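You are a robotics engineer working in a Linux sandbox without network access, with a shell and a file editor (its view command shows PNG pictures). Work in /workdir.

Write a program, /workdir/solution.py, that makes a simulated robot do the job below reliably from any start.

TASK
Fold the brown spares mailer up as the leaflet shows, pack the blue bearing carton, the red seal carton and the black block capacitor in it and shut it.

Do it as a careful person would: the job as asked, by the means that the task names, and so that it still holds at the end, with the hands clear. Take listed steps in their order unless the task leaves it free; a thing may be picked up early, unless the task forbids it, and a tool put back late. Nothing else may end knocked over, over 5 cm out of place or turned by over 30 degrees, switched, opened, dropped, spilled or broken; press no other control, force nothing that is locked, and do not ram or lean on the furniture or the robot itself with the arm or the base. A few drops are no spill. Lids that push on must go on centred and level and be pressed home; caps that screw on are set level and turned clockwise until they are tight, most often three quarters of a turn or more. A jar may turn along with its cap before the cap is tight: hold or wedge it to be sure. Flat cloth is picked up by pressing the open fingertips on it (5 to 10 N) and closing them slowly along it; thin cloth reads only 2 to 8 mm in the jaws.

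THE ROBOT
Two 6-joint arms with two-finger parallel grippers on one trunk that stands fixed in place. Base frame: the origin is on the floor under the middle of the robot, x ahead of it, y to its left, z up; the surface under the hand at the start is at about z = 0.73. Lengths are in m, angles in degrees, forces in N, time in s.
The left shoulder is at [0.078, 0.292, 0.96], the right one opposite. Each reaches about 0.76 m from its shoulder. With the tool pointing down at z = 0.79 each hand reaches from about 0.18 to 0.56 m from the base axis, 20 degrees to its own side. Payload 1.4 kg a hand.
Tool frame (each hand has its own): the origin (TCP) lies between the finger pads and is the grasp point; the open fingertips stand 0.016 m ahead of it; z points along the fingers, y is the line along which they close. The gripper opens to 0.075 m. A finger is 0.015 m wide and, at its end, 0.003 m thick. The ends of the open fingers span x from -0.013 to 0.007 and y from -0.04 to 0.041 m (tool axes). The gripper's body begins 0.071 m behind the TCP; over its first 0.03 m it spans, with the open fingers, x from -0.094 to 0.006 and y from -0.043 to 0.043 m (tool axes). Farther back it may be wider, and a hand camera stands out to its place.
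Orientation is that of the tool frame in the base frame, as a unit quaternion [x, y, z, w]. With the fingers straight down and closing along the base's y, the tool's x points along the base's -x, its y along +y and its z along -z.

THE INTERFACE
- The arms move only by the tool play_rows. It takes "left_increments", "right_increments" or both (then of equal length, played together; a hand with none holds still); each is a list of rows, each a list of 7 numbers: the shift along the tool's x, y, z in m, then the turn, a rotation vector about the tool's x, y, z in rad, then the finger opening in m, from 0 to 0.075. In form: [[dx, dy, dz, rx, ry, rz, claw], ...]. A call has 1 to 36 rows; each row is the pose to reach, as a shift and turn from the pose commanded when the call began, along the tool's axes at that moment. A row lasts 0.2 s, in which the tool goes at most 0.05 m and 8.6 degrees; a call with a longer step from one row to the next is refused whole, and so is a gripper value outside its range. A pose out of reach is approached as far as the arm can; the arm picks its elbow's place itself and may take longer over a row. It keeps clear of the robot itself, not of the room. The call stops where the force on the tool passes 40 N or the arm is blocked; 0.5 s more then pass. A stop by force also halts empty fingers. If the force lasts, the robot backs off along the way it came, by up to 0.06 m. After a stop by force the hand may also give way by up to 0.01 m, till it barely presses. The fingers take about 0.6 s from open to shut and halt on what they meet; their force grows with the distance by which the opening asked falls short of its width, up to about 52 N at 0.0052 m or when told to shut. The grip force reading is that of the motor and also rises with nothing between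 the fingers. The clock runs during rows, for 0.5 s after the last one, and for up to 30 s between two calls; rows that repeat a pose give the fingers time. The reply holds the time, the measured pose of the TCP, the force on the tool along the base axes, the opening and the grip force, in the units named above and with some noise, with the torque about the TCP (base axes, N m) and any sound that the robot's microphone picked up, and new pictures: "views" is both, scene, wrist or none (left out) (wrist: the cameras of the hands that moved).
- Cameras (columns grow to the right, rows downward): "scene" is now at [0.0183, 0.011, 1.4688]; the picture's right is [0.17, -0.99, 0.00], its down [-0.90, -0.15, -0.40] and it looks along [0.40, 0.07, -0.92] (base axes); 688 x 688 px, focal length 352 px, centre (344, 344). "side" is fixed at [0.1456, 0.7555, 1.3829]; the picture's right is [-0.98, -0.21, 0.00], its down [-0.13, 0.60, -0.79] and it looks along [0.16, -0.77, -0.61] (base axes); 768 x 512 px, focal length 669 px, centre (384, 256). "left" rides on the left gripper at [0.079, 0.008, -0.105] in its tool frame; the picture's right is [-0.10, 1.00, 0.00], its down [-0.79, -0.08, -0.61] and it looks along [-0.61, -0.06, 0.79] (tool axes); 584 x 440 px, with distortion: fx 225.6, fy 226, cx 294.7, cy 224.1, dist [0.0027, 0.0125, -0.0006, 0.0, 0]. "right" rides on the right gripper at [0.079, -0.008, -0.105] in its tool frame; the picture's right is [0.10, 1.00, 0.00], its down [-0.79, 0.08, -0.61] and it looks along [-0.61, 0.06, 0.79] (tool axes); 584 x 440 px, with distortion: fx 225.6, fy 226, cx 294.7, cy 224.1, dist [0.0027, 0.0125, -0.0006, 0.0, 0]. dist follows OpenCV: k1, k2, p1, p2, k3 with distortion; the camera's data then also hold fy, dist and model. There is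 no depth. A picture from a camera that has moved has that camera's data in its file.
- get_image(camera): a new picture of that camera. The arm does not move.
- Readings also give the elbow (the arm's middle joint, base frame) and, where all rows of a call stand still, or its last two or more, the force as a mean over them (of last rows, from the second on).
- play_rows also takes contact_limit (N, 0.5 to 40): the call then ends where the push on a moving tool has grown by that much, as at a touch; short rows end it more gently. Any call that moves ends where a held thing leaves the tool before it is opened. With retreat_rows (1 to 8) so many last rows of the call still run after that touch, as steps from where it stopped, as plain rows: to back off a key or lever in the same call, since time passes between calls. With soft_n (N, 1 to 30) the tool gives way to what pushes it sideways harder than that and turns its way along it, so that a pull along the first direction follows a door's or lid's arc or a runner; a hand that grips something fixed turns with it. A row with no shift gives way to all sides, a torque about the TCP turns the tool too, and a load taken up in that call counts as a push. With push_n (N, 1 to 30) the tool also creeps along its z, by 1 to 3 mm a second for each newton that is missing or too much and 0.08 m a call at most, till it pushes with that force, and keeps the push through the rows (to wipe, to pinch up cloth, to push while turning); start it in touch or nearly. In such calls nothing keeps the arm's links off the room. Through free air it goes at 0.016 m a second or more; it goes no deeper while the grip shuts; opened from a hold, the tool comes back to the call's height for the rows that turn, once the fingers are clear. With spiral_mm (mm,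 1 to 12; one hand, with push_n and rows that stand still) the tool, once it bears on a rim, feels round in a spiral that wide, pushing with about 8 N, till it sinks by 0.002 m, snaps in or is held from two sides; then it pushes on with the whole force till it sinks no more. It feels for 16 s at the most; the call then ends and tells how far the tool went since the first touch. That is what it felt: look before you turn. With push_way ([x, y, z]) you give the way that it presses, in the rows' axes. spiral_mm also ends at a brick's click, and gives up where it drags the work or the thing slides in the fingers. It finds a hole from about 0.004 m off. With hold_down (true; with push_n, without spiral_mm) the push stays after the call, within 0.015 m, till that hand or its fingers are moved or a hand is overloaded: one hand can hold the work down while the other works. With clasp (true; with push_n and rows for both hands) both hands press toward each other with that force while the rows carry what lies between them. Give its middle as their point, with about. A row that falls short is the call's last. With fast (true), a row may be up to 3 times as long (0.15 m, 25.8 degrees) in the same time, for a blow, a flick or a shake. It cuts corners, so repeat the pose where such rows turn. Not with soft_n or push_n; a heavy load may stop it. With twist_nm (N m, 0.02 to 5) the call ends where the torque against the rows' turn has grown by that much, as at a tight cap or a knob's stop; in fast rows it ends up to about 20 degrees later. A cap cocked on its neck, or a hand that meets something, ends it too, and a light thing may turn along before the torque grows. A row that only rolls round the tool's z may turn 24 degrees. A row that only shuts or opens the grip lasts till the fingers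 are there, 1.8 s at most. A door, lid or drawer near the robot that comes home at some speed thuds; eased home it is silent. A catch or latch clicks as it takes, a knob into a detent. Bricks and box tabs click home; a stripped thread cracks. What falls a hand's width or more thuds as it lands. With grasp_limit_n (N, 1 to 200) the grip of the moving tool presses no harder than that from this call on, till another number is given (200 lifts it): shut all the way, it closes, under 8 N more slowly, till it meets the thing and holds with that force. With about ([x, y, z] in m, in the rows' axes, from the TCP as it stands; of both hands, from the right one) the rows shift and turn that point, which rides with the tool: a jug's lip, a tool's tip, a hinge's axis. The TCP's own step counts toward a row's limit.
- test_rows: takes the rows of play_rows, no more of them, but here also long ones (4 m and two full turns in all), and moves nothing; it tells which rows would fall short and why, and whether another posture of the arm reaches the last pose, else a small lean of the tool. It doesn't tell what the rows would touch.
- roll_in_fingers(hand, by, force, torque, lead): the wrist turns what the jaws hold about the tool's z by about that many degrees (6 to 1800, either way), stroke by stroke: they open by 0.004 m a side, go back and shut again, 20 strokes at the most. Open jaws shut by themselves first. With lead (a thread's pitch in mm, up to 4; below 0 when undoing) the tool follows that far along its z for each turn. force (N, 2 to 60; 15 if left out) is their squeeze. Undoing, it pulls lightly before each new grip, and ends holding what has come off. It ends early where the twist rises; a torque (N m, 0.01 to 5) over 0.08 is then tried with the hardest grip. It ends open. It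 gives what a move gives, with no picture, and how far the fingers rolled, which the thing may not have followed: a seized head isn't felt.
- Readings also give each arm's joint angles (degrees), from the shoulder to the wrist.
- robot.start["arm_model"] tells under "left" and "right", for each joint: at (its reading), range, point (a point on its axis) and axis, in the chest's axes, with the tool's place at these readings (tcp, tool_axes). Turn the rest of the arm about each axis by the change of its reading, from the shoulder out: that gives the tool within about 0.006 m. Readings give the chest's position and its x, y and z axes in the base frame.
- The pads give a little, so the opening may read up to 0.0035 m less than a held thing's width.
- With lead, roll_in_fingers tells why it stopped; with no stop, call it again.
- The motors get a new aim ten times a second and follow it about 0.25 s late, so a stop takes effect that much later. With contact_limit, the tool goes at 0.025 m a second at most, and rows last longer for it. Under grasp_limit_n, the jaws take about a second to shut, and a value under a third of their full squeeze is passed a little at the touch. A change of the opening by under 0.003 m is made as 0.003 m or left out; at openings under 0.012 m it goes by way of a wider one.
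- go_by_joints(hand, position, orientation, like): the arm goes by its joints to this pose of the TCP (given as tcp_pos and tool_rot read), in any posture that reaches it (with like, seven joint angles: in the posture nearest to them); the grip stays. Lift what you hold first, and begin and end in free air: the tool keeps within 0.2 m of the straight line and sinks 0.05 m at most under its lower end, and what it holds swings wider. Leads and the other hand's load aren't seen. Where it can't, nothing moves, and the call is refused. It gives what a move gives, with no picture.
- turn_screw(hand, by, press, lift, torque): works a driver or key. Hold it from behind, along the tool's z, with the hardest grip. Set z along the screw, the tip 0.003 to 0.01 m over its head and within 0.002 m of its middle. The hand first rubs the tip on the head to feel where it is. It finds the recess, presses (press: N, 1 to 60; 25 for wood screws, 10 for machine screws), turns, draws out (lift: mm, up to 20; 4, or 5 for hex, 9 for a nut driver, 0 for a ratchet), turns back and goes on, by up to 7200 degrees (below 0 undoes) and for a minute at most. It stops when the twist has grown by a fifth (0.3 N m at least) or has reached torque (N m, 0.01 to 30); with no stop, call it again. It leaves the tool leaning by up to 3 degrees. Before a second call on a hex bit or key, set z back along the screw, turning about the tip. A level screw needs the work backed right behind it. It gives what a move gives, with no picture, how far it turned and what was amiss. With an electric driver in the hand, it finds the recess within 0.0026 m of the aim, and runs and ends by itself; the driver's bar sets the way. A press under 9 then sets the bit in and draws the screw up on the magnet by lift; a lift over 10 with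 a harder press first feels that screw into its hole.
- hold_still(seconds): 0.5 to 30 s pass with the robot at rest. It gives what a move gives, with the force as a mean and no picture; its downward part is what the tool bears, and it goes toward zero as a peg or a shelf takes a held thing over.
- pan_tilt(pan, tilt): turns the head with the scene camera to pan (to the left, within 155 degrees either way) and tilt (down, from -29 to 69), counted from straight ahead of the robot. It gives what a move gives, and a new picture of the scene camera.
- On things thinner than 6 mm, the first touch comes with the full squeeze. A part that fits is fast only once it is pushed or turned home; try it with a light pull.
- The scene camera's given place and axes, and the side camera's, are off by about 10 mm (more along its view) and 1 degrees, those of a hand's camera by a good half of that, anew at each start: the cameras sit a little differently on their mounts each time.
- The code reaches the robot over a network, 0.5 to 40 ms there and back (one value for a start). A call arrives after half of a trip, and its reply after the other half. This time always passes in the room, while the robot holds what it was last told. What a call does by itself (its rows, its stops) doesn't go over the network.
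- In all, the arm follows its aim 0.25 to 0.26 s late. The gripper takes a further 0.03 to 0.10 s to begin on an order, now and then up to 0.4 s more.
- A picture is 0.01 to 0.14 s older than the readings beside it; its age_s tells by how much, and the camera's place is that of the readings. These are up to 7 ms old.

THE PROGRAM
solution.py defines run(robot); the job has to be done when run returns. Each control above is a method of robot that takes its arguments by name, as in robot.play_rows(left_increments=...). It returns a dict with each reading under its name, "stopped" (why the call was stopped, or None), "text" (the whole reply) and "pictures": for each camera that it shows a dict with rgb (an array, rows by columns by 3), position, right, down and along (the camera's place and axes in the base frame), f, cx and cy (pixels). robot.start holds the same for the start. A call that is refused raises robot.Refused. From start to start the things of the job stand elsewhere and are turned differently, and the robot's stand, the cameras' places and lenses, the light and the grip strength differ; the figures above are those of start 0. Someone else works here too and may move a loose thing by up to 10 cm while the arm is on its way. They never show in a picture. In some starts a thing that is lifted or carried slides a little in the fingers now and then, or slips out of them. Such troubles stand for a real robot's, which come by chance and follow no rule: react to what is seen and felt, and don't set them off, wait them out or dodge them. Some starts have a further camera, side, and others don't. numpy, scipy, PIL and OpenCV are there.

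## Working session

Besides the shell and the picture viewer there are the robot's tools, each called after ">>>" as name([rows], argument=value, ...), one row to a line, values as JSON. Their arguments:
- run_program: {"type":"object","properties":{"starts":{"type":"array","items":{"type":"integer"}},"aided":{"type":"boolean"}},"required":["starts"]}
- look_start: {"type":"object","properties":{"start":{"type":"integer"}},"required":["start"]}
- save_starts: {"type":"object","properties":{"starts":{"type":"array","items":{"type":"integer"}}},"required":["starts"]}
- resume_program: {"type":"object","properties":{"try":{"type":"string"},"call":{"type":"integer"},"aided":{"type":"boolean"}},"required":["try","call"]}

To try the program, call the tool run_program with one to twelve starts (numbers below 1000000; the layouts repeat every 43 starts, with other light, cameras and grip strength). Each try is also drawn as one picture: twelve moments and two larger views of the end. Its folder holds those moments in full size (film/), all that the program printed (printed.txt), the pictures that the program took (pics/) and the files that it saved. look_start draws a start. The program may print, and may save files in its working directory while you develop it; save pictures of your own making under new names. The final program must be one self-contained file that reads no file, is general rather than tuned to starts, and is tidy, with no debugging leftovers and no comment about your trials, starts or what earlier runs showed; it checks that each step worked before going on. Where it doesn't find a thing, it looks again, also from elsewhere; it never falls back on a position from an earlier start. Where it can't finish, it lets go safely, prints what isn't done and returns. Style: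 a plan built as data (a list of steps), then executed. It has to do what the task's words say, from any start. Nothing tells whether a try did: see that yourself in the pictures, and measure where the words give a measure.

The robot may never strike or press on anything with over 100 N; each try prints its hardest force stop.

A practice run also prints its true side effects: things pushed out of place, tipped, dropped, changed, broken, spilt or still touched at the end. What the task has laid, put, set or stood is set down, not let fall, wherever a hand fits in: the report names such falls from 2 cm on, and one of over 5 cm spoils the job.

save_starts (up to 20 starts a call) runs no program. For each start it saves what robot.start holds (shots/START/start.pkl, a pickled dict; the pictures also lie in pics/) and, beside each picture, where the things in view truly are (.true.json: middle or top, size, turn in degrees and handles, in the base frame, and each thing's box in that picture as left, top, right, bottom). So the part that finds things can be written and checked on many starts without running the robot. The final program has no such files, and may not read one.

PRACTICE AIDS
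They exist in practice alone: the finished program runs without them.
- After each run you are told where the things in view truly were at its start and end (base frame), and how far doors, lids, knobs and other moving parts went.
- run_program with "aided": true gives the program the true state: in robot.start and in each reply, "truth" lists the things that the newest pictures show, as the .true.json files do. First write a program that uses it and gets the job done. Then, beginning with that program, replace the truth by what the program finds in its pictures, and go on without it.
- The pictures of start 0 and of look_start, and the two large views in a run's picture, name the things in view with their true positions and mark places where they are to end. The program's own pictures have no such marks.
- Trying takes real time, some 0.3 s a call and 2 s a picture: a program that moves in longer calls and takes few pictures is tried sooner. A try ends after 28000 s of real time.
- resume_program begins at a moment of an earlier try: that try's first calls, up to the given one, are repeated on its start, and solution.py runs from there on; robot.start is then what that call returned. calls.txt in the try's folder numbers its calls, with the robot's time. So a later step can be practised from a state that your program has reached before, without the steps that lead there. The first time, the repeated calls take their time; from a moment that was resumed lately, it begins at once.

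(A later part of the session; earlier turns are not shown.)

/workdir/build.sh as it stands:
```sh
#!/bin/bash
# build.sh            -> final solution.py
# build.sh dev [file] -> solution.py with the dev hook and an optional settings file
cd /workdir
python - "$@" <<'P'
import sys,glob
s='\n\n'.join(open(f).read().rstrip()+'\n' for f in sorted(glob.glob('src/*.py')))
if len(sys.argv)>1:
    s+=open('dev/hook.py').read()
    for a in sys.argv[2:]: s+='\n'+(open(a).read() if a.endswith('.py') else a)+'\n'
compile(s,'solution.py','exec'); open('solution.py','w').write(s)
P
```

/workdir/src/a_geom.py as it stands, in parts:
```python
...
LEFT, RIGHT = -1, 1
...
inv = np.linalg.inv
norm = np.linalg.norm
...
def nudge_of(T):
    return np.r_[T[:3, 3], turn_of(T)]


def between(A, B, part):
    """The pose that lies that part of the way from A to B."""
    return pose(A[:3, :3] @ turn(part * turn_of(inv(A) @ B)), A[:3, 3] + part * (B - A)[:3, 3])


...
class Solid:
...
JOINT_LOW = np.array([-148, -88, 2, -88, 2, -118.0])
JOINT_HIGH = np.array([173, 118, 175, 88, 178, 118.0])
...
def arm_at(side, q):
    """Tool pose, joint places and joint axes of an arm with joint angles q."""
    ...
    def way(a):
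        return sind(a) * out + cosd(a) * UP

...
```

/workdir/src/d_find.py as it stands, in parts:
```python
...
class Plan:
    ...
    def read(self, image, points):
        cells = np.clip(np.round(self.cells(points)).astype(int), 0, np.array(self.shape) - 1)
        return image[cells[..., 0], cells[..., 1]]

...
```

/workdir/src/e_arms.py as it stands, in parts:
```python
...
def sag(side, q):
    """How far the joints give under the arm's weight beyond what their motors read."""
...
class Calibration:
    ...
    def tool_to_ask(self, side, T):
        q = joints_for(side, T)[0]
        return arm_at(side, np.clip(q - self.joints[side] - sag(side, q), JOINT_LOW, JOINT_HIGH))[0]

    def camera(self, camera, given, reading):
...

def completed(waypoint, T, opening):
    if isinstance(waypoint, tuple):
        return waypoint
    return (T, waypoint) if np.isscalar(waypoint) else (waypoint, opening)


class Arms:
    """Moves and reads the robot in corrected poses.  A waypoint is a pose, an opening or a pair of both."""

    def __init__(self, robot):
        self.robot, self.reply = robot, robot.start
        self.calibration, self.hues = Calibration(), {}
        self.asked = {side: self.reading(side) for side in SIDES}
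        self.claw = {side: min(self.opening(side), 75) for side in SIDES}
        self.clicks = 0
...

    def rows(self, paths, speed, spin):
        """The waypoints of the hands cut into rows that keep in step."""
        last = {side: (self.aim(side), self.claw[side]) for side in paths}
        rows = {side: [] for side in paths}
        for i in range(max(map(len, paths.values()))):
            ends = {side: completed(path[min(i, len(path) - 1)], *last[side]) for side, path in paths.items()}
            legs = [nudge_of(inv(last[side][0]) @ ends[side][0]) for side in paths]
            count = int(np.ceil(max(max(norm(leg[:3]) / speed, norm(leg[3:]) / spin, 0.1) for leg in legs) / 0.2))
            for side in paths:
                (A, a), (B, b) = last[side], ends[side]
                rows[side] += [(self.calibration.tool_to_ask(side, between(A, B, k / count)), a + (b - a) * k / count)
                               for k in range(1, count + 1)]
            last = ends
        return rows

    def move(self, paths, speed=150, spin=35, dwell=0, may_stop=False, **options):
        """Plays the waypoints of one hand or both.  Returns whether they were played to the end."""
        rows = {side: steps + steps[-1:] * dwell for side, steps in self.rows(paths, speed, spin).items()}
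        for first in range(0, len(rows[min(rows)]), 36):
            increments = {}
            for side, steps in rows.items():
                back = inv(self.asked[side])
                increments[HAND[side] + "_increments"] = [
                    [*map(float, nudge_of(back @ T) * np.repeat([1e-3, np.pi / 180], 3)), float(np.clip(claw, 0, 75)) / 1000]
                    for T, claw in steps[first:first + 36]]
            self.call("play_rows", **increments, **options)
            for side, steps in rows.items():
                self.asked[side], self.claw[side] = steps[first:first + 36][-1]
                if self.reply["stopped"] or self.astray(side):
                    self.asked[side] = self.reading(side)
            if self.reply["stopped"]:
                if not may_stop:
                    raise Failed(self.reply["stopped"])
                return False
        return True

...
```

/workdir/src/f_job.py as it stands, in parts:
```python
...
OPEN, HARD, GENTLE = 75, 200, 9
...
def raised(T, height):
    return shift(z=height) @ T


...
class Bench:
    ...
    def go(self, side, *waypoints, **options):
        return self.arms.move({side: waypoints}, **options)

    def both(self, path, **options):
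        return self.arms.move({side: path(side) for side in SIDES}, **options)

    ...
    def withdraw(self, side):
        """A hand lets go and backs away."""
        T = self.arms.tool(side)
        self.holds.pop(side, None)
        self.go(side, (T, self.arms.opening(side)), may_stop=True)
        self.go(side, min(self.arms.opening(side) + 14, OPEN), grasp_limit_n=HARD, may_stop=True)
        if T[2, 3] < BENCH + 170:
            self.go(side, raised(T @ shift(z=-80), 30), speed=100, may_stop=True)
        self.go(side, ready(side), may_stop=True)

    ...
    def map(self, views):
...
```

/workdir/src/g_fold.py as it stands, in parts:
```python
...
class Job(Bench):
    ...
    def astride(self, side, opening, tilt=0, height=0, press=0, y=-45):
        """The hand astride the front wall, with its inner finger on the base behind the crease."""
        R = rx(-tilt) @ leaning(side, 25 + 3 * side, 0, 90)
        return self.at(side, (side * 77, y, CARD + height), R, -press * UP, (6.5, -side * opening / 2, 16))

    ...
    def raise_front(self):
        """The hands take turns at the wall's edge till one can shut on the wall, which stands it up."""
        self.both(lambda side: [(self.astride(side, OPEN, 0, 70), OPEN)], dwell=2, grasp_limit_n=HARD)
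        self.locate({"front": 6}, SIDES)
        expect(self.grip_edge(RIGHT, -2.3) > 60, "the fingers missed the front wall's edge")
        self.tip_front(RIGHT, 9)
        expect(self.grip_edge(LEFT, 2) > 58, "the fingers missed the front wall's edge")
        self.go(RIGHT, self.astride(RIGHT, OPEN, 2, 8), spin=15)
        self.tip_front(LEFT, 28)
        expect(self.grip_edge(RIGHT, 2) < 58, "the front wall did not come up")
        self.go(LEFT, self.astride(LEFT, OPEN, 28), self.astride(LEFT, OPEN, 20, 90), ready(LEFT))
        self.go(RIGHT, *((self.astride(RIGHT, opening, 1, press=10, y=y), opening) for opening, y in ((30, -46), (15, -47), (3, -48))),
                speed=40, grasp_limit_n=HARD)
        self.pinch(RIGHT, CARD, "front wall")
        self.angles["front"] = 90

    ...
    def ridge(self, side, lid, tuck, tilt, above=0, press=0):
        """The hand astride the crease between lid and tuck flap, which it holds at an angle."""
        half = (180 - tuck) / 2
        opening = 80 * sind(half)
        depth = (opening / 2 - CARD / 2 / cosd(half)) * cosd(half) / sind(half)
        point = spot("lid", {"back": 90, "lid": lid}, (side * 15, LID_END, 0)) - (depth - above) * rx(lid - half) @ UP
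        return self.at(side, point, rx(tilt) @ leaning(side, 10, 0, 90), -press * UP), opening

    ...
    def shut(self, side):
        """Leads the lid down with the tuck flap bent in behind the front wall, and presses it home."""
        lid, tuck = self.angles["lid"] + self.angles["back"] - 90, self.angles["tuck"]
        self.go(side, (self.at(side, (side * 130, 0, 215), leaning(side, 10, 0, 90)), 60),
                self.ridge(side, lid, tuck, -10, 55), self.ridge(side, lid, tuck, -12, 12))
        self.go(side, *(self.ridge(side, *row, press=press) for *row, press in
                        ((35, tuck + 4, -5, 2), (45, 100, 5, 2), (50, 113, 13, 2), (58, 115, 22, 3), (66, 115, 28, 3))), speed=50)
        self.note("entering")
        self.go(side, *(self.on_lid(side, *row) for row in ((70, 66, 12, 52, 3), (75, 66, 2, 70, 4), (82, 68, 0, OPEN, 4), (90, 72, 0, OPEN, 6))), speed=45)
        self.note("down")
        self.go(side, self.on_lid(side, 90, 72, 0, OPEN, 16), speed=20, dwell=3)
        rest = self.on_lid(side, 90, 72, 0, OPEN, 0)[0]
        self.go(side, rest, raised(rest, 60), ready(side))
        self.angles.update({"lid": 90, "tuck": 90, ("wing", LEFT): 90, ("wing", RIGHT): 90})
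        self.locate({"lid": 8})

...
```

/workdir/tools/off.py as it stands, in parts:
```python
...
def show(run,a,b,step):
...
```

```bash
cd /workdir && python - <<'E'
s=open('src/e_arms.py').read()
s=s.replace('''        return arm_at(side, np.clip(q - self.joints[side] - sag(side, q), JOINT_LOW, JOINT_HIGH))[0]
''','''        return T @ inv(arm_at(side, q)[0]) @ arm_at(side, q - self.joints[side] - sag(side, q))[0]
''')
a=s.index('    def rows(self'); b=s.index('    def move(self')
s=s[:a]+'''    def completed(self, side, waypoint, T, opening):
        """The pose and the opening to ask for at a waypoint, which keeps what it does not tell."""
        if np.isscalar(waypoint):
            return T, waypoint
        if isinstance(waypoint, tuple):
            waypoint, opening = waypoint
        return self.calibration.tool_to_ask(side, waypoint), opening

    def rows(self, paths, speed, spin):
        """The waypoints of the hands cut into rows that keep in step."""
        last = {side: (self.asked[side], self.claw[side]) for side in paths}
        rows = {side: [] for side in paths}
        for i in range(max(map(len, paths.values()))):
            ends = {side: self.completed(side, path[min(i, len(path) - 1)], *last[side]) for side, path in paths.items()}
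            legs = [nudge_of(inv(last[side][0]) @ ends[side][0]) for side in paths]
            count = int(np.ceil(max(max(norm(leg[:3]) / speed, norm(leg[3:]) / spin, 0.1) for leg in legs) / 0.2))
            for side in paths:
                (A, a), (B, b) = last[side], ends[side]
                rows[side] += [(between(A, B, k / count), a + (b - a) * k / count) for k in range(1, count + 1)]
            last = ends
        return rows

'''+s[b:]
a=s.index('def completed(waypoint'); b=s.index('class Arms')
s=s[:a]+s[b:]
open('src/e_arms.py','w').write(s)
s=open('src/g_fold.py').read()
s=s.replace('''                self.ridge(side, lid, tuck, -10, 55), self.ridge(side, lid, tuck, -12, 12))''','''                raised(self.ridge(side, lid, tuck, 0, 18)[0], 25), self.ridge(side, lid, tuck, -2, 18))''')
s=s.replace("((35, tuck + 4, -5, 2)","((35, tuck + 4, -3, 2)")
open('src/g_fold.py','w').write(s)
E
./build.sh dev "RESUME=('077_start31',28)"
```

```text
(no output)
```

>>> resume_program(try="077_start31", call=387, aided=true)

```text
start 31: the program ran to its end; ended at 512 s after 10 calls; force stops 3, the hardest at 55 N; side effects: pk mailer front is still touched; picture: runs/078_start31/film.png
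truly, at the start (base frame, m): brown spares mailer middle [0.39, 0.012, 0.731], turned 73.0 degrees; blue bearing carton middle [0.295, 0.384, 0.738], turned 135.0 degrees; brown spares mailer inside top [0.386, 0.014, 0.733], turned 73.0 degrees; red seal carton middle [0.305, 0.294, 0.74], turned -173.0 degrees; black block capacitor middle [0.391, -0.312, 0.739], turned 51.0 degrees; brown spares mailer left back ear middle [0.279, -0.071, 0.731], turned to 0.0 degrees (shut 90.0, open 0.0); brown spares mailer left outer wall middle [0.353, -0.107, 0.731], turned to -0.0 degrees (shut 90.0, open 0.0); brown spares mailer left wall top middle [0.343, -0.14, 0.731], turned to -0.0 degrees (shut 90.0, open 0.0); brown spares mailer left inner wall middle [0.333, -0.173, 0.731], turned to -0.0 degrees (shut 90.0, open 0.0); brown spares mailer left lid wing middle [0.202, -0.04, 0.731], turned to 0.0 degrees (shut 90.0, open 0.0); brown spares mailer left front ear middle [0.435, -0.119, 0.731], turned to -0.0 degrees (shut 90.0, open 0.0); brown spares mailer back wall middle [0.31, 0.037, 0.731], turned to -0.0 degrees (shut 90.0, open 0.0); brown spares mailer lid middle [0.233, 0.061, 0.731], turned to -0.0 degrees (shut 90.0, open 0.0); brown spares mailer front wall middle [0.469, -0.012, 0.731], turned to 0.0 degrees (shut 90.0, open 0.0); brown spares mailer right lid wing middle [0.264, 0.161, 0.731], turned to 0.0 degrees (shut 90.0, open 0.0); brown spares mailer right back ear middle [0.345, 0.144, 0.731], turned to 0.0 degrees (shut 90.0, open 0.0)
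truly, at the end (base frame, m): 
truly, parts that move: brown spares mailer left back ear turns from 90 (shut) to 0 (open) degrees: 0 at the start, 0 to 92.3 on the way, 89.4 at the end; brown spares mailer left outer wall turns from 90 (shut) to 0 (open) degrees: -0 at the start, -0 to 90.2 on the way, 89.6 at the end; brown spares mailer left wall top turns from 90 (shut) to 0 (open) degrees: -0 at the start, -0 to 99.2 on the way, 81.4 at the end; brown spares mailer left inner wall turns from 90 (shut) to 0 (open) degrees: -0 at the start, -0 to 111.4 on the way, 97.9 at the end; brown spares mailer left lid wing turns from 90 (shut) to 0 (open) degrees: 0 at the start, -0.9 to 0 on the way, -0.9 at the end; brown spares mailer left front ear turns from 90 (shut) to 0 (open) degrees: -0 at the start, -0 to 91.4 on the way, 89.4 at the end; brown spares mailer back wall turns from 90 (shut) to 0 (open) degrees: -0 at the start, -0 to 91.5 on the way, 89.1 at the end; brown spares mailer lid turns from 90 (shut) to 0 (open) degrees: -0 at the start, -5.6 to -0 on the way, -1 at the end
   [388] REACH left  row 2 (row 2: the arm would meet the other arm; short by 0.006 m and 3.0 degrees)
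   [389] REACH left  row 1 (row 1: the arm would meet the other arm; short by 0.01 m and 7.0 degrees)
   [390] entering:  l58.5[0,0,0] r45.2[1,1,1]
   [391] REACH left  row 1 (row 1: the arm would meet the other arm; short by 0.009 m and 4.0 degrees)
   [392] down:  l46.4[1,2,0] r45.2[2,-1,1]
   [393] REACH left  row 1 (row 1: the arm would meet the other arm; short by 0.004 m and 2.0 degrees)
FAILED at 28 shut the lid [393]: Failed('the robot refused a move (row 1 steps farther than a row can; nothing moved)')
   395,7,-89 lid15 tuck86 wL102 wR97
```

View /workdir/runs/078_start31/film.png

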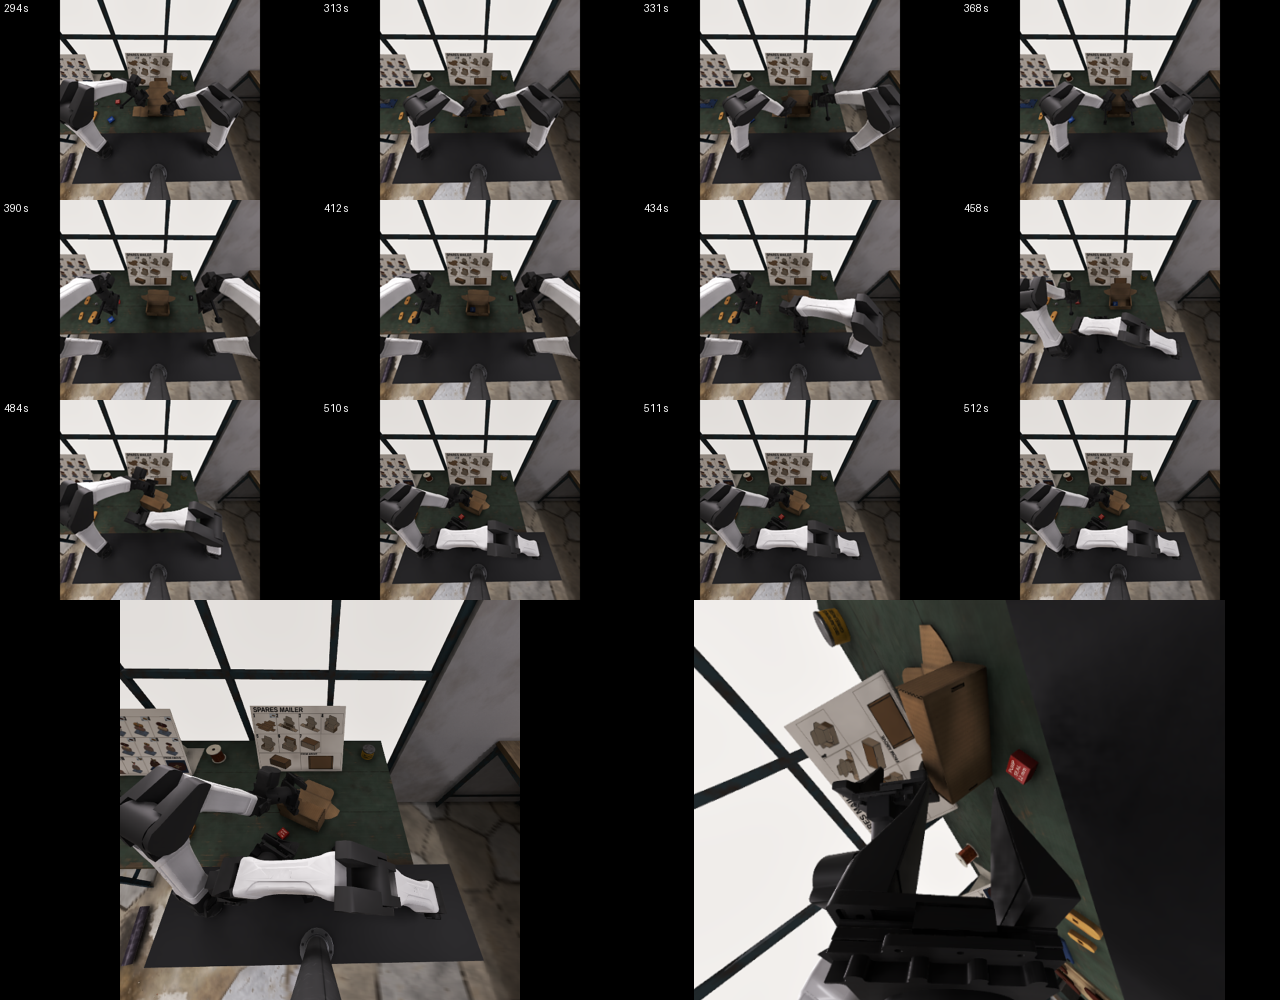

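```bash
cd /workdir && diff <(cut -c1-60 runs/077_start31/calls.txt) <(cut -c1-60 runs/078_start31/calls.txt) | head -20; sed -n '316,322p' runs/078_start31/calls.txt | cut -c1-200
```

```text
305,308c305,308
< 305 404.6 s play_rows
< 306 405.7 s play_rows
< 307 407.0 s play_rows
< 308 407.9 s play_rows
---
> 305 404.7 s play_rows
> 306 405.8 s play_rows
> 307 406.8 s play_rows
> 308 408.1 s play_rows
311c311
< 311 411.8 s get_image
---
> 311 411.9 s get_image
313,316c313,316
< 313 411.9 s get_image
< 314 415.0 s play_rows
< 315 415.0 s get_image
< 316 416.7 s play_rows
---
316 416.8 s play_rows
317 418.9 s play_rows
318 421.5 s play_rows
319 426.4 s play_rows
320 427.2 s play_rows
321 428.1 s play_rows
322 428.8 s play_rows
```

```bash
cd /workdir && python - <<'E'
s=open('src/g_fold.py').read()
s=s.replace('''        self.go(RIGHT, *((self.astride(RIGHT, opening, 1, press=10, y=y), opening) for opening, y in ((30, -46), (15, -47), (3, -48))),
                speed=40, grasp_limit_n=HARD)
''','''        for opening, y in ((30, -46), (15, -47), (3, -48)):
            self.insist(RIGHT, (self.astride(RIGHT, opening, 1, press=10, y=y), opening), speed=40, grasp_limit_n=HARD)
''')
open('src/g_fold.py','w').write(s)
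s=open('src/f_job.py').read()
s=s.replace('''    def both(self, path''','''    def insist(self, side, waypoint, **options):
        """Goes to a waypoint even though card snaps away from the fingers on the way."""
        return self.go(side, waypoint, may_stop=True, **options) or self.go(side, waypoint, **options)

    def both(self, path''')
s=s.replace("self.go(side, min(self.arms.opening(side) + 14, OPEN), grasp_limit_n=HARD, may_stop=True)","self.go(side, min(self.arms.opening(side) + 38, OPEN), grasp_limit_n=HARD, may_stop=True)")
open('src/f_job.py','w').write(s)
E
./build.sh dev "NOTES=lambda i: i==28" "VERBOSE=lambda i: i in (7,9,14,15,17,21,23,27,28)"
```

```text
(no output)
```

>>> run_program(starts=[29,0,5,12], aided=true)

```text
start 29: the program ran to its end; ended at 214 s after 145 calls; force stops 0; side effects: none; picture: runs/079_start29/film.png
truly, at the start (base frame, m): brown spares mailer middle [0.42, -0.002, 0.731], turned -89.0 degrees; blue bearing carton middle [0.528, 0.243, 0.738], turned 72.0 degrees; brown spares mailer inside top [0.424, -0.002, 0.733], turned -89.0 degrees; red seal carton middle [0.53, 0.33, 0.74], turned -118.0 degrees; black block capacitor middle [0.648, -0.285, 0.739], turned 131.0 degrees; brown spares mailer right front ear middle [0.341, -0.116, 0.731], turned to -0.0 degrees (shut 90.0, open 0.0); brown spares mailer right wall top middle [0.424, -0.161, 0.731], turned to -0.0 degrees (shut 90.0, open 0.0); brown spares mailer right outer wall middle [0.423, -0.127, 0.731], turned to -0.0 degrees (shut 90.0, open 0.0); brown spares mailer right inner wall middle [0.425, -0.195, 0.731], turned to -0.0 degrees (shut 90.0, open 0.0); brown spares mailer right back ear middle [0.504, -0.112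, 0.731], turned to 0.0 degrees (shut 90.0, open 0.0); brown spares mailer front wall middle [0.337, -0.004, 0.731], turned to 0.0 degrees (shut 90.0, open 0.0); brown spares mailer back wall middle [0.503, 0.001, 0.731], turned to -0.0 degrees (shut 90.0, open 0.0); brown spares mailer right lid wing middle [0.587, -0.102, 0.731], turned to 0.0 degrees (shut 90.0, open 0.0); large former block middle [0.42, 0.49, 0.736], turned -8.0 degrees; brown spares mailer left front ear middle [0.335, 0.109, 0.731], turned to -0.0 degrees (shut 90.0, open 0.0); brown spares mailer lid middle [0.584, 0.003, 0.731], turned to -0.0 degrees (shut 90.0, open 0.0)
truly, at the end (base frame, m): brown spares mailer middle [0.372, 0.002, 0.732], turned -88.0 degrees; blue bearing carton middle [0.528, 0.243, 0.738], turned 72.0 degrees; brown spares mailer inside top [0.376, 0.002, 0.733], turned -88.0 degrees; red seal carton middle [0.53, 0.33, 0.74], turned -118.0 degrees; black block capacitor middle [0.592, -0.284, 0.739], turned -178.0 degrees; brown spares mailer left inner wall middle [0.363, 0.195, 0.732], turned to 0.0 degrees (shut 90.0, open 0.0); brown spares mailer right inner wall middle [0.38, -0.192, 0.732], turned to -0.0 degrees (shut 90.0, open 0.0); brown spares mailer left wall top middle [0.365, 0.161, 0.732], turned to -0.0 degrees (shut 90.0, open 0.0); brown spares mailer right wall top middle [0.378, -0.158, 0.732], turned to -0.0 degrees (shut 90.0, open 0.0); brown spares mailer right front ear middle [0.295, -0.114, 0.732], turned to 0.1 degrees (shut 90.0, open 0.0); brown spares mailer left front ear middle [0.285, 0.111, 0.732], turned to 0.0 degrees (shut 90.0, open 0.0); brown spares mailer left outer wall middle [0.366, 0.127, 0.732], turned to 0.0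 degrees (shut 90.0, open 0.0); brown spares mailer right outer wall middle [0.377, -0.123, 0.732], turned to 0.0 degrees (shut 90.0, open 0.0); brown spares mailer left back ear middle [0.448, 0.118, 0.732], turned to 0.0 degrees (shut 90.0, open 0.0); brown spares mailer right back ear middle [0.458, -0.107, 0.732], turned to 0.1 degrees (shut 90.0, open 0.0); large former block middle [0.42, 0.49, 0.736], turned -8.0 degrees
truly, parts that move: brown spares mailer right front ear turns from 90 (shut) to 0 (open) degrees: -0 at the start, -0 to 0.1 on the way, 0.1 at the end; brown spares mailer right wall top turns from 90 (shut) to 0 (open) degrees: -0 at the start, -0 to -0 on the way, -0 at the end; brown spares mailer right outer wall turns from 90 (shut) to 0 (open) degrees: -0 at the start, -0 to -0 on the way, 0 at the end; brown spares mailer right inner wall turns from 90 (shut) to 0 (open) degrees: -0 at the start, -0 to -0 on the way, -0 at the end; brown spares mailer right back ear turns from 90 (shut) to 0 (open) degrees: 0 at the start, 0 to 0.1 on the way, 0.1 at the end; brown spares mailer front wall turns from 90 (shut) to 0 (open) degrees: 0 at the start, -0.9 to 15.1 on the way, 1.2 at the end; brown spares mailer back wall turns from 90 (shut) to 0 (open) degrees: -0 at the start, -0 to 0.1 on the way, -0 at the end; brown spares mailer right lid wing turns from 90 (shut) to 0 (open) degrees: 0 at the start, 0 to 0 on the way, 0 at the end
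move the black block capacitor aside: the hand missed the black block capacitor
   [59] STOP stopped in row 3 (right hand): the force on the tool changed by as much as was asked; the commanded 
raise the front wall: the front wall's edge slipped from the fingers
raise the front wall: the fingers missed the front wall's edge
raise the front wall: the front wall's edge slipped from the fingers
7 [91] raise the front wall: 371,-3,-88/373,3,-87 front-2/1 feL6/0 feR6/0

start 0: the program ran to its end; ended at 57 s after 57 calls; force stops 0; side effects: none; picture: runs/079_start0/film.png
truly, at the start (base frame, m): brown spares mailer middle [0.31, 0.027, 0.731], turned -28.0 degrees; blue bearing carton middle [0.213, 0.225, 0.738], turned -56.0 degrees; brown spares mailer inside top [0.312, 0.031, 0.733], turned -28.0 degrees; red seal carton middle [0.424, 0.333, 0.74], turned 143.0 degrees; black block capacitor middle [0.219, -0.125, 0.739], turned -113.0 degrees; brown spares mailer front wall middle [0.271, -0.045, 0.731], turned to 0.0 degrees (shut 90.0, open 0.0); brown spares mailer left front ear middle [0.173, 0.009, 0.731], turned to -0.0 degrees (shut 90.0, open 0.0); brown spares mailer right front ear middle [0.37, -0.098, 0.731], turned to -0.0 degrees (shut 90.0, open 0.0); brown spares mailer left outer wall middle [0.2, 0.087, 0.731], turned to -0.0 degrees (shut 90.0, open 0.0); brown spares mailer back wall middle [0.35, 0.1, 0.731], turned to -0.0 degrees (shut 90.0, open 0.0); brown spares mailer right outer wall middle [0.42, -0.032, 0.731], turned to -0.0 degrees (shut 90.0, open 0.0); brown spares mailer left wall top middle [0.17, 0.104, 0.731], turned to -0.0 degrees (shut 90.0, open 0.0); brown spares mailer left back ear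 middle [0.25, 0.153, 0.731], turned to 0.0 degrees (shut 90.0, open 0.0); brown spares mailer right wall top middle [0.451, -0.049, 0.731], turned to -0.0 degrees (shut 90.0, open 0.0); brown spares mailer right back ear middle [0.448, 0.045, 0.731], turned to 0.0 degrees (shut 90.0, open 0.0); brown spares mailer left inner wall middle [0.14, 0.12, 0.731], turned to -0.0 degrees (shut 90.0, open 0.0)
truly, at the end (base frame, m): brown spares mailer middle [0.31, 0.027, 0.731], turned -28.0 degrees; blue bearing carton middle [0.213, 0.225, 0.738], turned -56.0 degrees; brown spares mailer inside top [0.312, 0.031, 0.733], turned -28.0 degrees; red seal carton middle [0.424, 0.333, 0.74], turned 143.0 degrees; black block capacitor middle [0.219, -0.125, 0.739], turned -113.0 degrees; brown spares mailer left lid wing middle [0.296, 0.222, 0.731], turned to 0.0 degrees (shut 90.0, open 0.0); brown spares mailer left back ear middle [0.25, 0.153, 0.731], turned to 0.0 degrees (shut 90.0, open 0.0); brown spares mailer lid middle [0.389, 0.172, 0.731], turned to -0.0 degrees (shut 90.0, open 0.0); brown spares mailer tuck flap middle [0.426, 0.24, 0.731], turned to -0.0 degrees (shut 90.0, open 0.0); brown spares mailer back wall middle [0.35, 0.1, 0.731], turned to -0.0 degrees (shut 90.0, open 0.0); brown spares mailer left wall top middle [0.17, 0.104, 0.731], turned to -0.0 degrees (shut 90.0, open 0.0); brown spares mailer left outer wall middle [0.2, 0.087, 0.731], turned to -0.0 degrees (shut 90.0, open 0.0); brown spares mailer left inner wall middle [0.14, 0.12, 0.731], turned to -0.0 degrees (shut 90.0, open 0.0); brown spares mailer right front ear middle [0.37, -0.098, 0.731], turned to -0.0 degrees (shut 90.0, open 0.0); brown spares mailer front wall middle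 [0.271, -0.045, 0.731], turned to 0.0 degrees (shut 90.0, open 0.0); brown spares mailer right lid wing middle [0.481, 0.122, 0.731], turned to 0.0 degrees (shut 90.0, open 0.0)
truly, parts that move: brown spares mailer front wall turns from 90 (shut) to 0 (open) degrees: 0 at the start, 0 to 0 on the way, 0 at the end; brown spares mailer left front ear turns from 90 (shut) to 0 (open) degrees: -0 at the start, -0 to -0 on the way, -0 at the end; brown spares mailer right front ear turns from 90 (shut) to 0 (open) degrees: -0 at the start, -0 to -0 on the way, -0 at the end; brown spares mailer left outer wall turns from 90 (shut) to 0 (open) degrees: -0 at the start, -0 to -0 on the way, -0 at the end; brown spares mailer back wall turns from 90 (shut) to 0 (open) degrees: -0 at the start, -0 to -0 on the way, -0 at the end; brown spares mailer right outer wall turns from 90 (shut) to 0 (open) degrees: -0 at the start, -0 to -0 on the way, -0 at the end; brown spares mailer left wall top turns from 90 (shut) to 0 (open) degrees: -0 at the start, -0 to -0 on the way, -0 at the end; brown spares mailer left back ear turns from 90 (shut) to 0 (open) degrees: 0 at the start, 0 to 0 on the way, 0 at the end
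move the blue bearing carton aside: the blue bearing carton lies where the hand cannot take it
move the blue bearing carton aside: the blue bearing carton lies where the hand cannot take it
move the blue bearing carton aside: the blue bearing carton lies where the hand cannot take it
3 [36] move the blue bearing cart:

start 5: the program ran to its end; ended at 354 s after 244 calls; force stops 0; side effects: pk mailer front is still touched; picture: runs/079_start5/film.png
truly, at the start (base frame, m): brown spares mailer middle [0.219, 0.015, 0.731], turned -90.0 degrees; blue bearing carton middle [0.466, 0.137, 0.738], turned -54.0 degrees; brown spares mailer inside top [0.223, 0.015, 0.733], turned -90.0 degrees; red seal carton middle [0.365, 0.256, 0.74], turned 113.0 degrees; black block capacitor middle [0.304, -0.255, 0.739], turned 109.0 degrees; brown spares mailer right back ear middle [0.301, -0.097, 0.731], turned to 0.0 degrees (shut 90.0, open 0.0); brown spares mailer left lid wing middle [0.384, 0.121, 0.731], turned to 0.0 degrees (shut 90.0, open 0.0); brown spares mailer right lid wing middle [0.384, -0.09, 0.731], turned to 0.0 degrees (shut 90.0, open 0.0); brown spares mailer left back ear middle [0.301, 0.128, 0.731], turned to 0.0 degrees (shut 90.0, open 0.0); brown spares mailer back wall middle [0.303, 0.015, 0.731], turned to -0.0 degrees (shut 90.0, open 0.0); brown spares mailer lid middle [0.384, 0.015, 0.731], turned to -0.0 degrees (shut 90.0, open 0.0); brown spares mailer right outer wall middle [0.22, -0.11, 0.731], turned to -0.0 degrees (shut 90.0, open 0.0); brown spares mailer right wall top middle [0.22, -0.145, 0.731], turned to -0.0 degrees (shut 90.0, open 0.0); brown spares mailer left wall top middle [0.219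, 0.175, 0.731], turned to -0.0 degrees (shut 90.0, open 0.0); brown spares mailer left outer wall middle [0.219, 0.14, 0.731], turned to -0.0 degrees (shut 90.0, open 0.0); brown spares mailer left inner wall middle [0.219, 0.209, 0.731], turned to -0.0 degrees (shut 90.0, open 0.0)
truly, at the end (base frame, m): brown spares mailer middle [0.385, -0.019, 0.731], turned -94.0 degrees; blue bearing carton middle [0.51, 0.186, 0.738], turned -103.0 degrees; brown spares mailer inside top [0.389, -0.019, 0.733], turned -94.0 degrees; red seal carton middle [0.487, 0.342, 0.74], turned 96.0 degrees; black block capacitor middle [0.487, -0.262, 0.739], turned -176.0 degrees; brown spares mailer right front ear middle [0.349, -0.107, 0.762], turned to 88.0 degrees (shut 90.0, open 0.0); brown spares mailer front wall middle [0.333, -0.015, 0.763], turned to 87.9 degrees (shut 90.0, open 0.0); brown spares mailer right outer wall middle [0.376, -0.143, 0.732], turned to 0.6 degrees (shut 90.0, open 0.0); brown spares mailer right back ear middle [0.42, -0.113, 0.768], turned to 85.7 degrees (shut 90.0, open 0.0); brown spares mailer right wall top middle [0.373, -0.178, 0.732], turned to -0.0 degrees (shut 90.0, open 0.0); brown spares mailer back wall middle [0.449, -0.024, 0.761], turned to 67.9 degrees (shut 90.0, open 0.0); brown spares mailer right inner wall middle [0.371, -0.212, 0.732], turned to -0.0 degrees (shut 90.0, open 0.0); brown spares mailer left front ear middle [0.363, 0.075, 0.762], turned to 84.9 degrees (shut 90.0, open 0.0); brown spares mailer right lid wing middle [0.471, -0.131, 0.836], turned to 0.4 degrees (shut 90.0, open 0.0); brown spares mailer lid middle [0.48, -0.026, 0.836], turned to -0.4 degrees (shut 90.0, open 0.0); brown spares mailer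 left back ear middle [0.434, 0.069, 0.768], turned to 85.8 degrees (shut 90.0, open 0.0)
truly, parts that move: brown spares mailer right back ear turns from 90 (shut) to 0 (open) degrees: 0 at the start, 0 to 169.9 on the way, 85.7 at the end; brown spares mailer left lid wing turns from 90 (shut) to 0 (open) degrees: 0 at the start, -1 to 0.3 on the way, -1 at the end; brown spares mailer right lid wing turns from 90 (shut) to 0 (open) degrees: 0 at the start, 0 to 0.5 on the way, 0.4 at the end; brown spares mailer left back ear turns from 90 (shut) to 0 (open) degrees: 0 at the start, 0 to 169.9 on the way, 85.8 at the end; brown spares mailer back wall turns from 90 (shut) to 0 (open) degrees: -0 at the start, -0 to 139 on the way, 67.9 at the end; brown spares mailer lid turns from 90 (shut) to 0 (open) degrees: -0 at the start, -0.4 to 2.1 on the way, -0.4 at the end; brown spares mailer right outer wall turns from 90 (shut) to 0 (open) degrees: -0 at the start, -0 to 0.8 on the way, 0.6 at the end; brown spares mailer right wall top turns from 90 (shut) to 0 (open) degrees: -0 at the start, -0 to -0 on the way, -0 at the end
7 [96] raise the front wall: 354,-1,-88/356,-16,-91 front1/0 feR6/0
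9 [132] raise the back wall: 382,-3,-91/384,-19,-94 back57/60 lid2/0
14 [178] fold the left front ear: 382,-3,-92/385,-19,-94 back49/49 feL81/87 beL91/86
join the left ears: the back wall did not come upright
join the left ears: the back wall did not come upright
join the left ears: the back wall did not come upright
15 [184] join the left ears: 383,-2,-92/385,-19,-94 back70/68

start 12: the program ran to its end; ended at 465 s after 340 calls; force stops 0; side effects: none; picture: runs/079_start12/film.png
truly, at the start (base frame, m): brown spares mailer middle [0.318, -0.105, 0.731], turned -105.0 degrees; blue bearing carton middle [0.243, 0.119, 0.738], turned 60.0 degrees; brown spares mailer inside top [0.322, -0.106, 0.733], turned -105.0 degrees; red seal carton middle [0.56, 0.214, 0.74], turned -97.0 degrees; black block capacitor middle [0.472, -0.365, 0.739], turned 151.0 degrees; brown spares mailer right outer wall middle [0.285, -0.226, 0.731], turned to -0.0 degrees (shut 90.0, open 0.0); brown spares mailer right back ear middle [0.367, -0.235, 0.731], turned to 0.0 degrees (shut 90.0, open 0.0); brown spares mailer right wall top middle [0.276, -0.259, 0.731], turned to -0.0 degrees (shut 90.0, open 0.0); brown spares mailer right inner wall middle [0.267, -0.292, 0.731], turned to -0.0 degrees (shut 90.0, open 0.0); brown spares mailer right front ear middle [0.21, -0.192, 0.731], turned to -0.0 degrees (shut 90.0, open 0.0); brown spares mailer back wall middle [0.398, -0.127, 0.731], turned to -0.0 degrees (shut 90.0, open 0.0); brown spares mailer right lid wing middle [0.449, -0.25, 0.731], turned to 0.0 degrees (shut 90.0, open 0.0); brown spares mailer left front ear middle [0.269, 0.025, 0.731], turned to -0.0 degrees (shut 90.0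, open 0.0); brown spares mailer front wall middle [0.238, -0.083, 0.731], turned to 0.0 degrees (shut 90.0, open 0.0); brown spares mailer left wall top middle [0.36, 0.049, 0.731], turned to -0.0 degrees (shut 90.0, open 0.0); brown spares mailer left inner wall middle [0.369, 0.082, 0.731], turned to -0.0 degrees (shut 90.0, open 0.0)
truly, at the end (base frame, m): brown spares mailer middle [0.387, -0.019, 0.731], turned -93.0 degrees; blue bearing carton middle [0.248, 0.115, 0.738], turned 62.0 degrees; brown spares mailer inside top [0.391, -0.019, 0.733], turned -93.0 degrees; red seal carton middle [0.56, 0.214, 0.74], turned -97.0 degrees; black block capacitor middle [0.475, -0.368, 0.739], turned 171.0 degrees; brown spares mailer right lid wing middle [0.436, -0.127, 0.844], turned to 0.4 degrees (shut 90.0, open 0.0); brown spares mailer left lid wing middle [0.448, 0.083, 0.844], turned to -0.5 degrees (shut 90.0, open 0.0); brown spares mailer left wall top middle [0.392, 0.071, 0.795], turned to 80.5 degrees (shut 90.0, open 0.0); brown spares mailer right wall top middle [0.382, -0.109, 0.795], turned to 81.1 degrees (shut 90.0, open 0.0); brown spares mailer left front ear middle [0.363, 0.073, 0.762], turned to 89.5 degrees (shut 90.0, open 0.0); brown spares mailer right front ear middle [0.353, -0.107, 0.762], turned to 89.4 degrees (shut 90.0, open 0.0); brown spares mailer left outer wall middle [0.392, 0.075, 0.763], turned to 89.6 degrees (shut 90.0, open 0.0); brown spares mailer right outer wall middle [0.382, -0.112, 0.763], turned to 89.6 degrees (shut 90.0, open 0.0); large former block middle [0.32, 0.44, 0.736], turned -8.0 degrees; brown spares mailer left inner wall middle [0.392, 0.067, 0.765], turned to 98.8 degrees (shut 90.0, open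 0.0); brown spares mailer right inner wall middle [0.382, -0.105, 0.765], turned to 98.2 degrees (shut 90.0, open 0.0)
truly, parts that move: brown spares mailer right outer wall turns from 90 (shut) to 0 (open) degrees: -0 at the start, -0 to 90.4 on the way, 89.6 at the end; brown spares mailer right back ear turns from 90 (shut) to 0 (open) degrees: 0 at the start, 0 to 168.9 on the way, 89.4 at the end; brown spares mailer right wall top turns from 90 (shut) to 0 (open) degrees: -0 at the start, -0.1 to 98.6 on the way, 81.1 at the end; brown spares mailer right inner wall turns from 90 (shut) to 0 (open) degrees: -0 at the start, -0 to 111.3 on the way, 98.2 at the end; brown spares mailer right front ear turns from 90 (shut) to 0 (open) degrees: -0 at the start, -0 to 169.2 on the way, 89.4 at the end; brown spares mailer back wall turns from 90 (shut) to 0 (open) degrees: -0 at the start, -0 to 138.7 on the way, 88.8 at the end; brown spares mailer right lid wing turns from 90 (shut) to 0 (open) degrees: 0 at the start, 0 to 0.5 on the way, 0.4 at the end; brown spares mailer left front ear turns from 90 (shut) to 0 (open) degrees: -0 at the start, -0.2 to 171.7 on the way, 89.5 at the end
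   [40] STOP stopped in row 8 (left hand): the force on the tool changed by as much as was asked; the commanded p
   [42] STOP stopped in row 1 (left hand): the force on the tool changed by as much as was asked; the commanded p
raise the front wall: the front wall's edge slipped from the fingers
raise the front wall: the fingers missed the front wall's edge
   [150] STOP stopped in row 3 (right hand): the held thing left the tool; the commanded pose is now the measured 
7 [85] raise the front wall: 359,-2,-93/365,-20,-96 front13/11
9 [163] raise the back wall: 381,-2,-89/388,-19,-93 back57/60 lid1/0 feL5/-0
14 [209] fold the left front ear: 381,0,-90/387,-19,-93 back49/48 feL88/88 beL93/87 feR92/86
15 [215] join the left ears: 383,0,-90/386,-18,-93 back92/87
   [260] heard click
   [284] STOP stopped in row 1 (left hand): the held thing left the tool; the commanded pose is now the measured o
   [293] heard click
17 [274] roll the left side wall: 382,1,-90/387,-19,-93 tL75/81 iL89/100
pack the blue bearing carton: the blue bearing carton lies where the hand cannot take it
pack the blue bearing carton: the blue bearing carton lies where the hand cannot take it
pack the blue bearing carton: the blue bearing carton lies where the hand cannot take it
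19 [310] pack the blue bearing cart: 385,1,-90/387,-19,-93 lid-4 oL95/90 tL88/80 tR92/81
```

```bash
cd /workdir && ls runs | tail -4 && python - <<'E'
exec(open('/workdir/tools/off.py').read())
for run,a,b in (('079_start29',91,146),('079_start12',85,150),('079_start5',96,120)):
    print(run); show(run,a,b,7)
E
```

```text
079_start0
079_start12
079_start29
079_start5
079_start29
92 l[-72,-84,77] o74.9 g0 F[0,0,1] r[72,-85,79] o74.9 g0 F[1,0,0] 
95 r[71,-86,16] o74.9 g0 F[0,0,2] 
96 r[75,-90,4] o74.9 g0 F[1,0,12] 
97 r[75,-87,4] o61.7 g6 F[0,0,12] 
98 l[-72,-84,77] o74.9 g0 F[0,0,0] 
99 r[76,-85,8] o61.4 g6 F[0,-2,12] 
100 r[76,-84,10] o60.4 g14 F[0,-2,15] 
101 r[76,-84,11] o59.1 g8 F[-1,-3,12] 
102 l[-72,-85,77] o74.9 g0 F[1,1,0] 
103 l[-72,-85,77] o74.9 g0 F[0,0,0] 
104 l[-104,-85,181] o74.9 g0 F[0,-1,0] 
105 l[-274,-98,199] o74.9 g0 F[0,1,0] 
106 r[75,-87,15] o57.4 g0 F[0,1,-1] 
107 r[77,-88,15] o74.9 g0 F[0,-1,1] 
108 r[115,-74,112] o74.9 g0 F[0,0,-1] 
109 r[266,-111,202] o74.9 g0 F[0,-1,1] 
110 l[-72,-85,76] o74.9 g0 F[0,0,1] r[73,-85,80] o74.9 g0 F[0,-1,0] 
113 r[73,-87,17] o74.9 g0 F[0,1,0] 
114 r[75,-91,5] o74.9 g0 F[-1,1,9] 
115 r[76,-90,5] o57.1 g6 F[-1,1,9] 
116 l[-72,-85,76] o74.9 g0 F[0,0,0] 
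117 l[-72,-85,77] o74.9 g0 F[1,1,-1] 
118 l[-72,-85,77] o74.9 g0 F[1,1,0] 
119 l[-103,-86,182] o74.9 g0 F[0,0,-1] 
120 l[-274,-98,199] o74.9 g0 F[0,-1,0] 
121 r[76,-90,8] o55.8 g0 F[-2,0,-1] 
122 r[77,-93,8] o74.9 g0 F[0,0,0] 
123 r[115,-94,108] o74.9 g0 F[0,0,-1] 
124 r[267,-112,202] o74.9 g0 F[0,-1,0] 
125 l[-72,-85,76] o74.9 g0 F[-1,1,0] r[74,-85,78] o74.9 g0 F[1,-1,1] 
128 r[73,-88,15] o74.9 g0 F[-1,0,1] 
129 r[77,-93,4] o74.9 g0 F[0,0,10] 
130 r[78,-90,4] o61.4 g7 F[0,0,12] 
131 l[-72,-85,76] o74.9 g0 F[0,-1,1] 
132 r[78,-87,9] o61.1 g5 F[0,-1,14] 
133 r[78,-86,10] o61.1 g5 F[0,-1,15] 
134 r[78,-88,12] o56.4 g16 F[0,-2,14] 
135 l[-72,-86,77] o74.9 g0 F[1,1,-1] 
136 l[-72,-86,77] o74.9 g0 F[0,2,1] 
137 l[-102,-87,180] o74.9 g0 F[-1,-1,-1] 
138 l[-274,-97,200] o74.9 g0 F[-1,-1,0] 
139 r[78,-92,16] o56.4 g0 F[0,-1,1] 
140 r[79,-92,16] o74.6 g0 F[0,-1,0] 
141 r[117,-76,113] o74.6 g0 F[-1,0,0] 
142 r[267,-112,203] o74.6 g0 F[0,0,0] 
079_start12
86 l[-71,-82,75] o75.1 g0 F[0,-1,1] r[72,-81,76] o74.8 g0 F[0,0,0] 
89 r[73,-83,13] o74.8 g0 F[1,0,0] 
90 r[78,-86,3] o74.2 g0 F[6,5,25] 
91 r[77,-87,3] o65.3 g6 F[3,0,26] 
92 l[-71,-82,75] o75.1 g0 F[0,0,0] 
93 r[77,-84,8] o65.0 g6 F[3,-4,25] 
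94 r[77,-85,10] o61.5 g12 F[1,-4,20] 
95 r[77,-84,11] o61.5 g11 F[0,-5,20] 
96 l[-68,-83,15] o75.1 g0 F[0,0,0] 
97 l[-69,-86,7] o74.8 g0 F[-3,-3,24] 
98 l[-70,-84,7] o66.7 g11 F[-1,-3,22] 
99 r[76,-89,13] o74.2 g0 F[2,-5,25] 
100 r[73,-82,15] o75.1 g0 F[0,0,1] 
101 l[-70,-81,12] o66.1 g8 F[-1,-3,20] 
102 l[-70,-75,13] o47.8 g0 F[-1,-1,11] 
103 l[-72,-65,11] o27.8 g0 F[0,-2,6] 
104 l[-72,-67,13] o27.8 g0 F[1,0,3] 
105 l[-71,-80,21] o65.3 g0 F[0,-2,10] 
106 l[-101,-33,107] o65.8 g0 F[0,0,0] 
107 l[-270,-101,199] o65.8 g0 F[0,0,0] 
108 r[73,-81,16] o75.1 g0 F[0,0,1] 
109 r[73,-80,16] o75.1 g0 F[1,0,1] 
110 r[111,-78,114] o75.1 g0 F[0,-1,0] 
111 r[270,-82,199] o75.1 g0 F[0,-2,0] 
112 l[-69,-84,74] o74.8 g0 F[-1,0,0] r[74,-81,77] o75.1 g0 F[-1,0,0] 
115 r[71,-83,13] o75.1 g0 F[0,0,0] 
116 r[75,-88,3] o74.5 g0 F[5,4,25] 
117 r[73,-89,4] o60.0 g12 F[3,-1,25] 
118 l[-69,-83,74] o74.8 g0 F[-1,0,-1] 
119 l[-69,-83,74] o74.8 g0 F[0,0,1] 
120 l[-69,-83,74] o74.8 g0 F[1,0,1] 
121 l[-99,-85,177] o74.8 g0 F[0,-1,-1] 
122 l[-270,-101,199] o74.8 g0 F[0,0,-2] 
123 r[70,-87,6] o61.2 g1 F[0,-1,2] 
124 r[70,-88,6] o74.8 g0 F[0,-3,6] 
125 r[109,-91,104] o75.1 g0 F[0,-1,-1] 
126 r[269,-81,200] o75.1 g0 F[0,-1,-1] 
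127 l[-72,-83,75] o74.8 g0 F[0,0,0] r[71,-83,76] o75.1 g0 F[1,1,0] 
130 r[69,-84,14] o75.1 g0 F[0,0,1] 
131 r[73,-89,3] o74.5 g0 F[5,5,27] 
132 r[71,-90,3] o62.3 g8 F[3,-2,26] 
133 l[-72,-82,75] o74.8 g0 F[0,-1,0] 
134 r[72,-86,8] o62.1 g7 F[2,-4,24] 
135 r[72,-86,10] o61.8 g6 F[3,-4,23] 
136 r[72,-86,11] o60.0 g12 F[2,-2,23] 
137 l[-73,-82,14] o74.8 g0 F[0,0,1] 
138 l[-74,-86,7] o74.5 g0 F[-2,-3,24] 
139 l[-75,-82,7] o63.5 g10 F[-1,0,19] 
140 r[72,-92,13] o74.2 g0 F[1,-4,27] 
141 r[68,-86,15] o74.8 g0 F[-1,1,0] 
142 l[-76,-79,11] o60.0 g8 F[-1,-1,20] 
143 l[-76,-77,15] o54.8 g17 F[0,-1,16] 
144 l[-76,-73,18] o54.8 g11 F[0,-3,13] 
145 r[68,-86,15] o74.8 g0 F[-1,0,0] 
146 r[70,-87,6] o74.8 g0 F[2,-2,17] 
147 r[70,-76,5] o33.9 g14 F[1,3,8] 
148 l[-76,-79,23] o74.2 g0 F[1,-3,16] 
149 l[-269,-100,199] o75.1 g0 F[0,0,0] 
150 r[67,-68,7] o18.3 g2 F[0,-1,2] 
079_start5
97 l[-72,-83,76] o75.1 g0 F[0,-1,0] r[71,-82,76] o75.1 g0 F[0,0,0] 
100 r[72,-84,14] o75.1 g0 F[0,1,0] 
101 r[76,-88,3] o74.4 g0 F[4,3,25] 
102 r[76,-89,3] o63.3 g6 F[4,0,26] 
103 l[-72,-83,76] o75.1 g0 F[0,0,0] 
104 r[76,-85,8] o61.4 g13 F[1,-2,21] 
105 r[76,-84,10] o61.4 g12 F[1,-3,24] 
106 r[76,-84,11] o61.4 g12 F[1,-2,20] 
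107 l[-70,-85,16] o75.1 g0 F[-1,-1,0] 
108 l[-71,-87,7] o74.7 g0 F[0,0,21] 
109 l[-71,-85,6] o68.1 g9 F[-1,-1,18] 
110 r[76,-89,13] o74.0 g0 F[2,-4,28] 
111 r[72,-84,15] o75.1 g0 F[0,2,-1] 
112 l[-71,-82,12] o67.3 g5 F[-1,-3,17] 
113 l[-72,-82,17] o58.5 g10 F[0,-2,13] 
114 l[-72,-78,20] o58.1 g10 F[-1,-3,14] 
115 r[73,-84,15] o75.1 g0 F[0,0,0] 
116 r[76,-86,6] o74.7 g0 F[1,-2,18] 
117 r[75,-80,5] o47.0 g9 F[2,0,14] 
118 l[-72,-82,24] o74.0 g0 F[0,-3,16] 
119 l[-273,-77,200] o74.7 g0 F[1,2,-1] 
120 r[74,-68,6] o28.9 g2 F[0,-4,17] 
```

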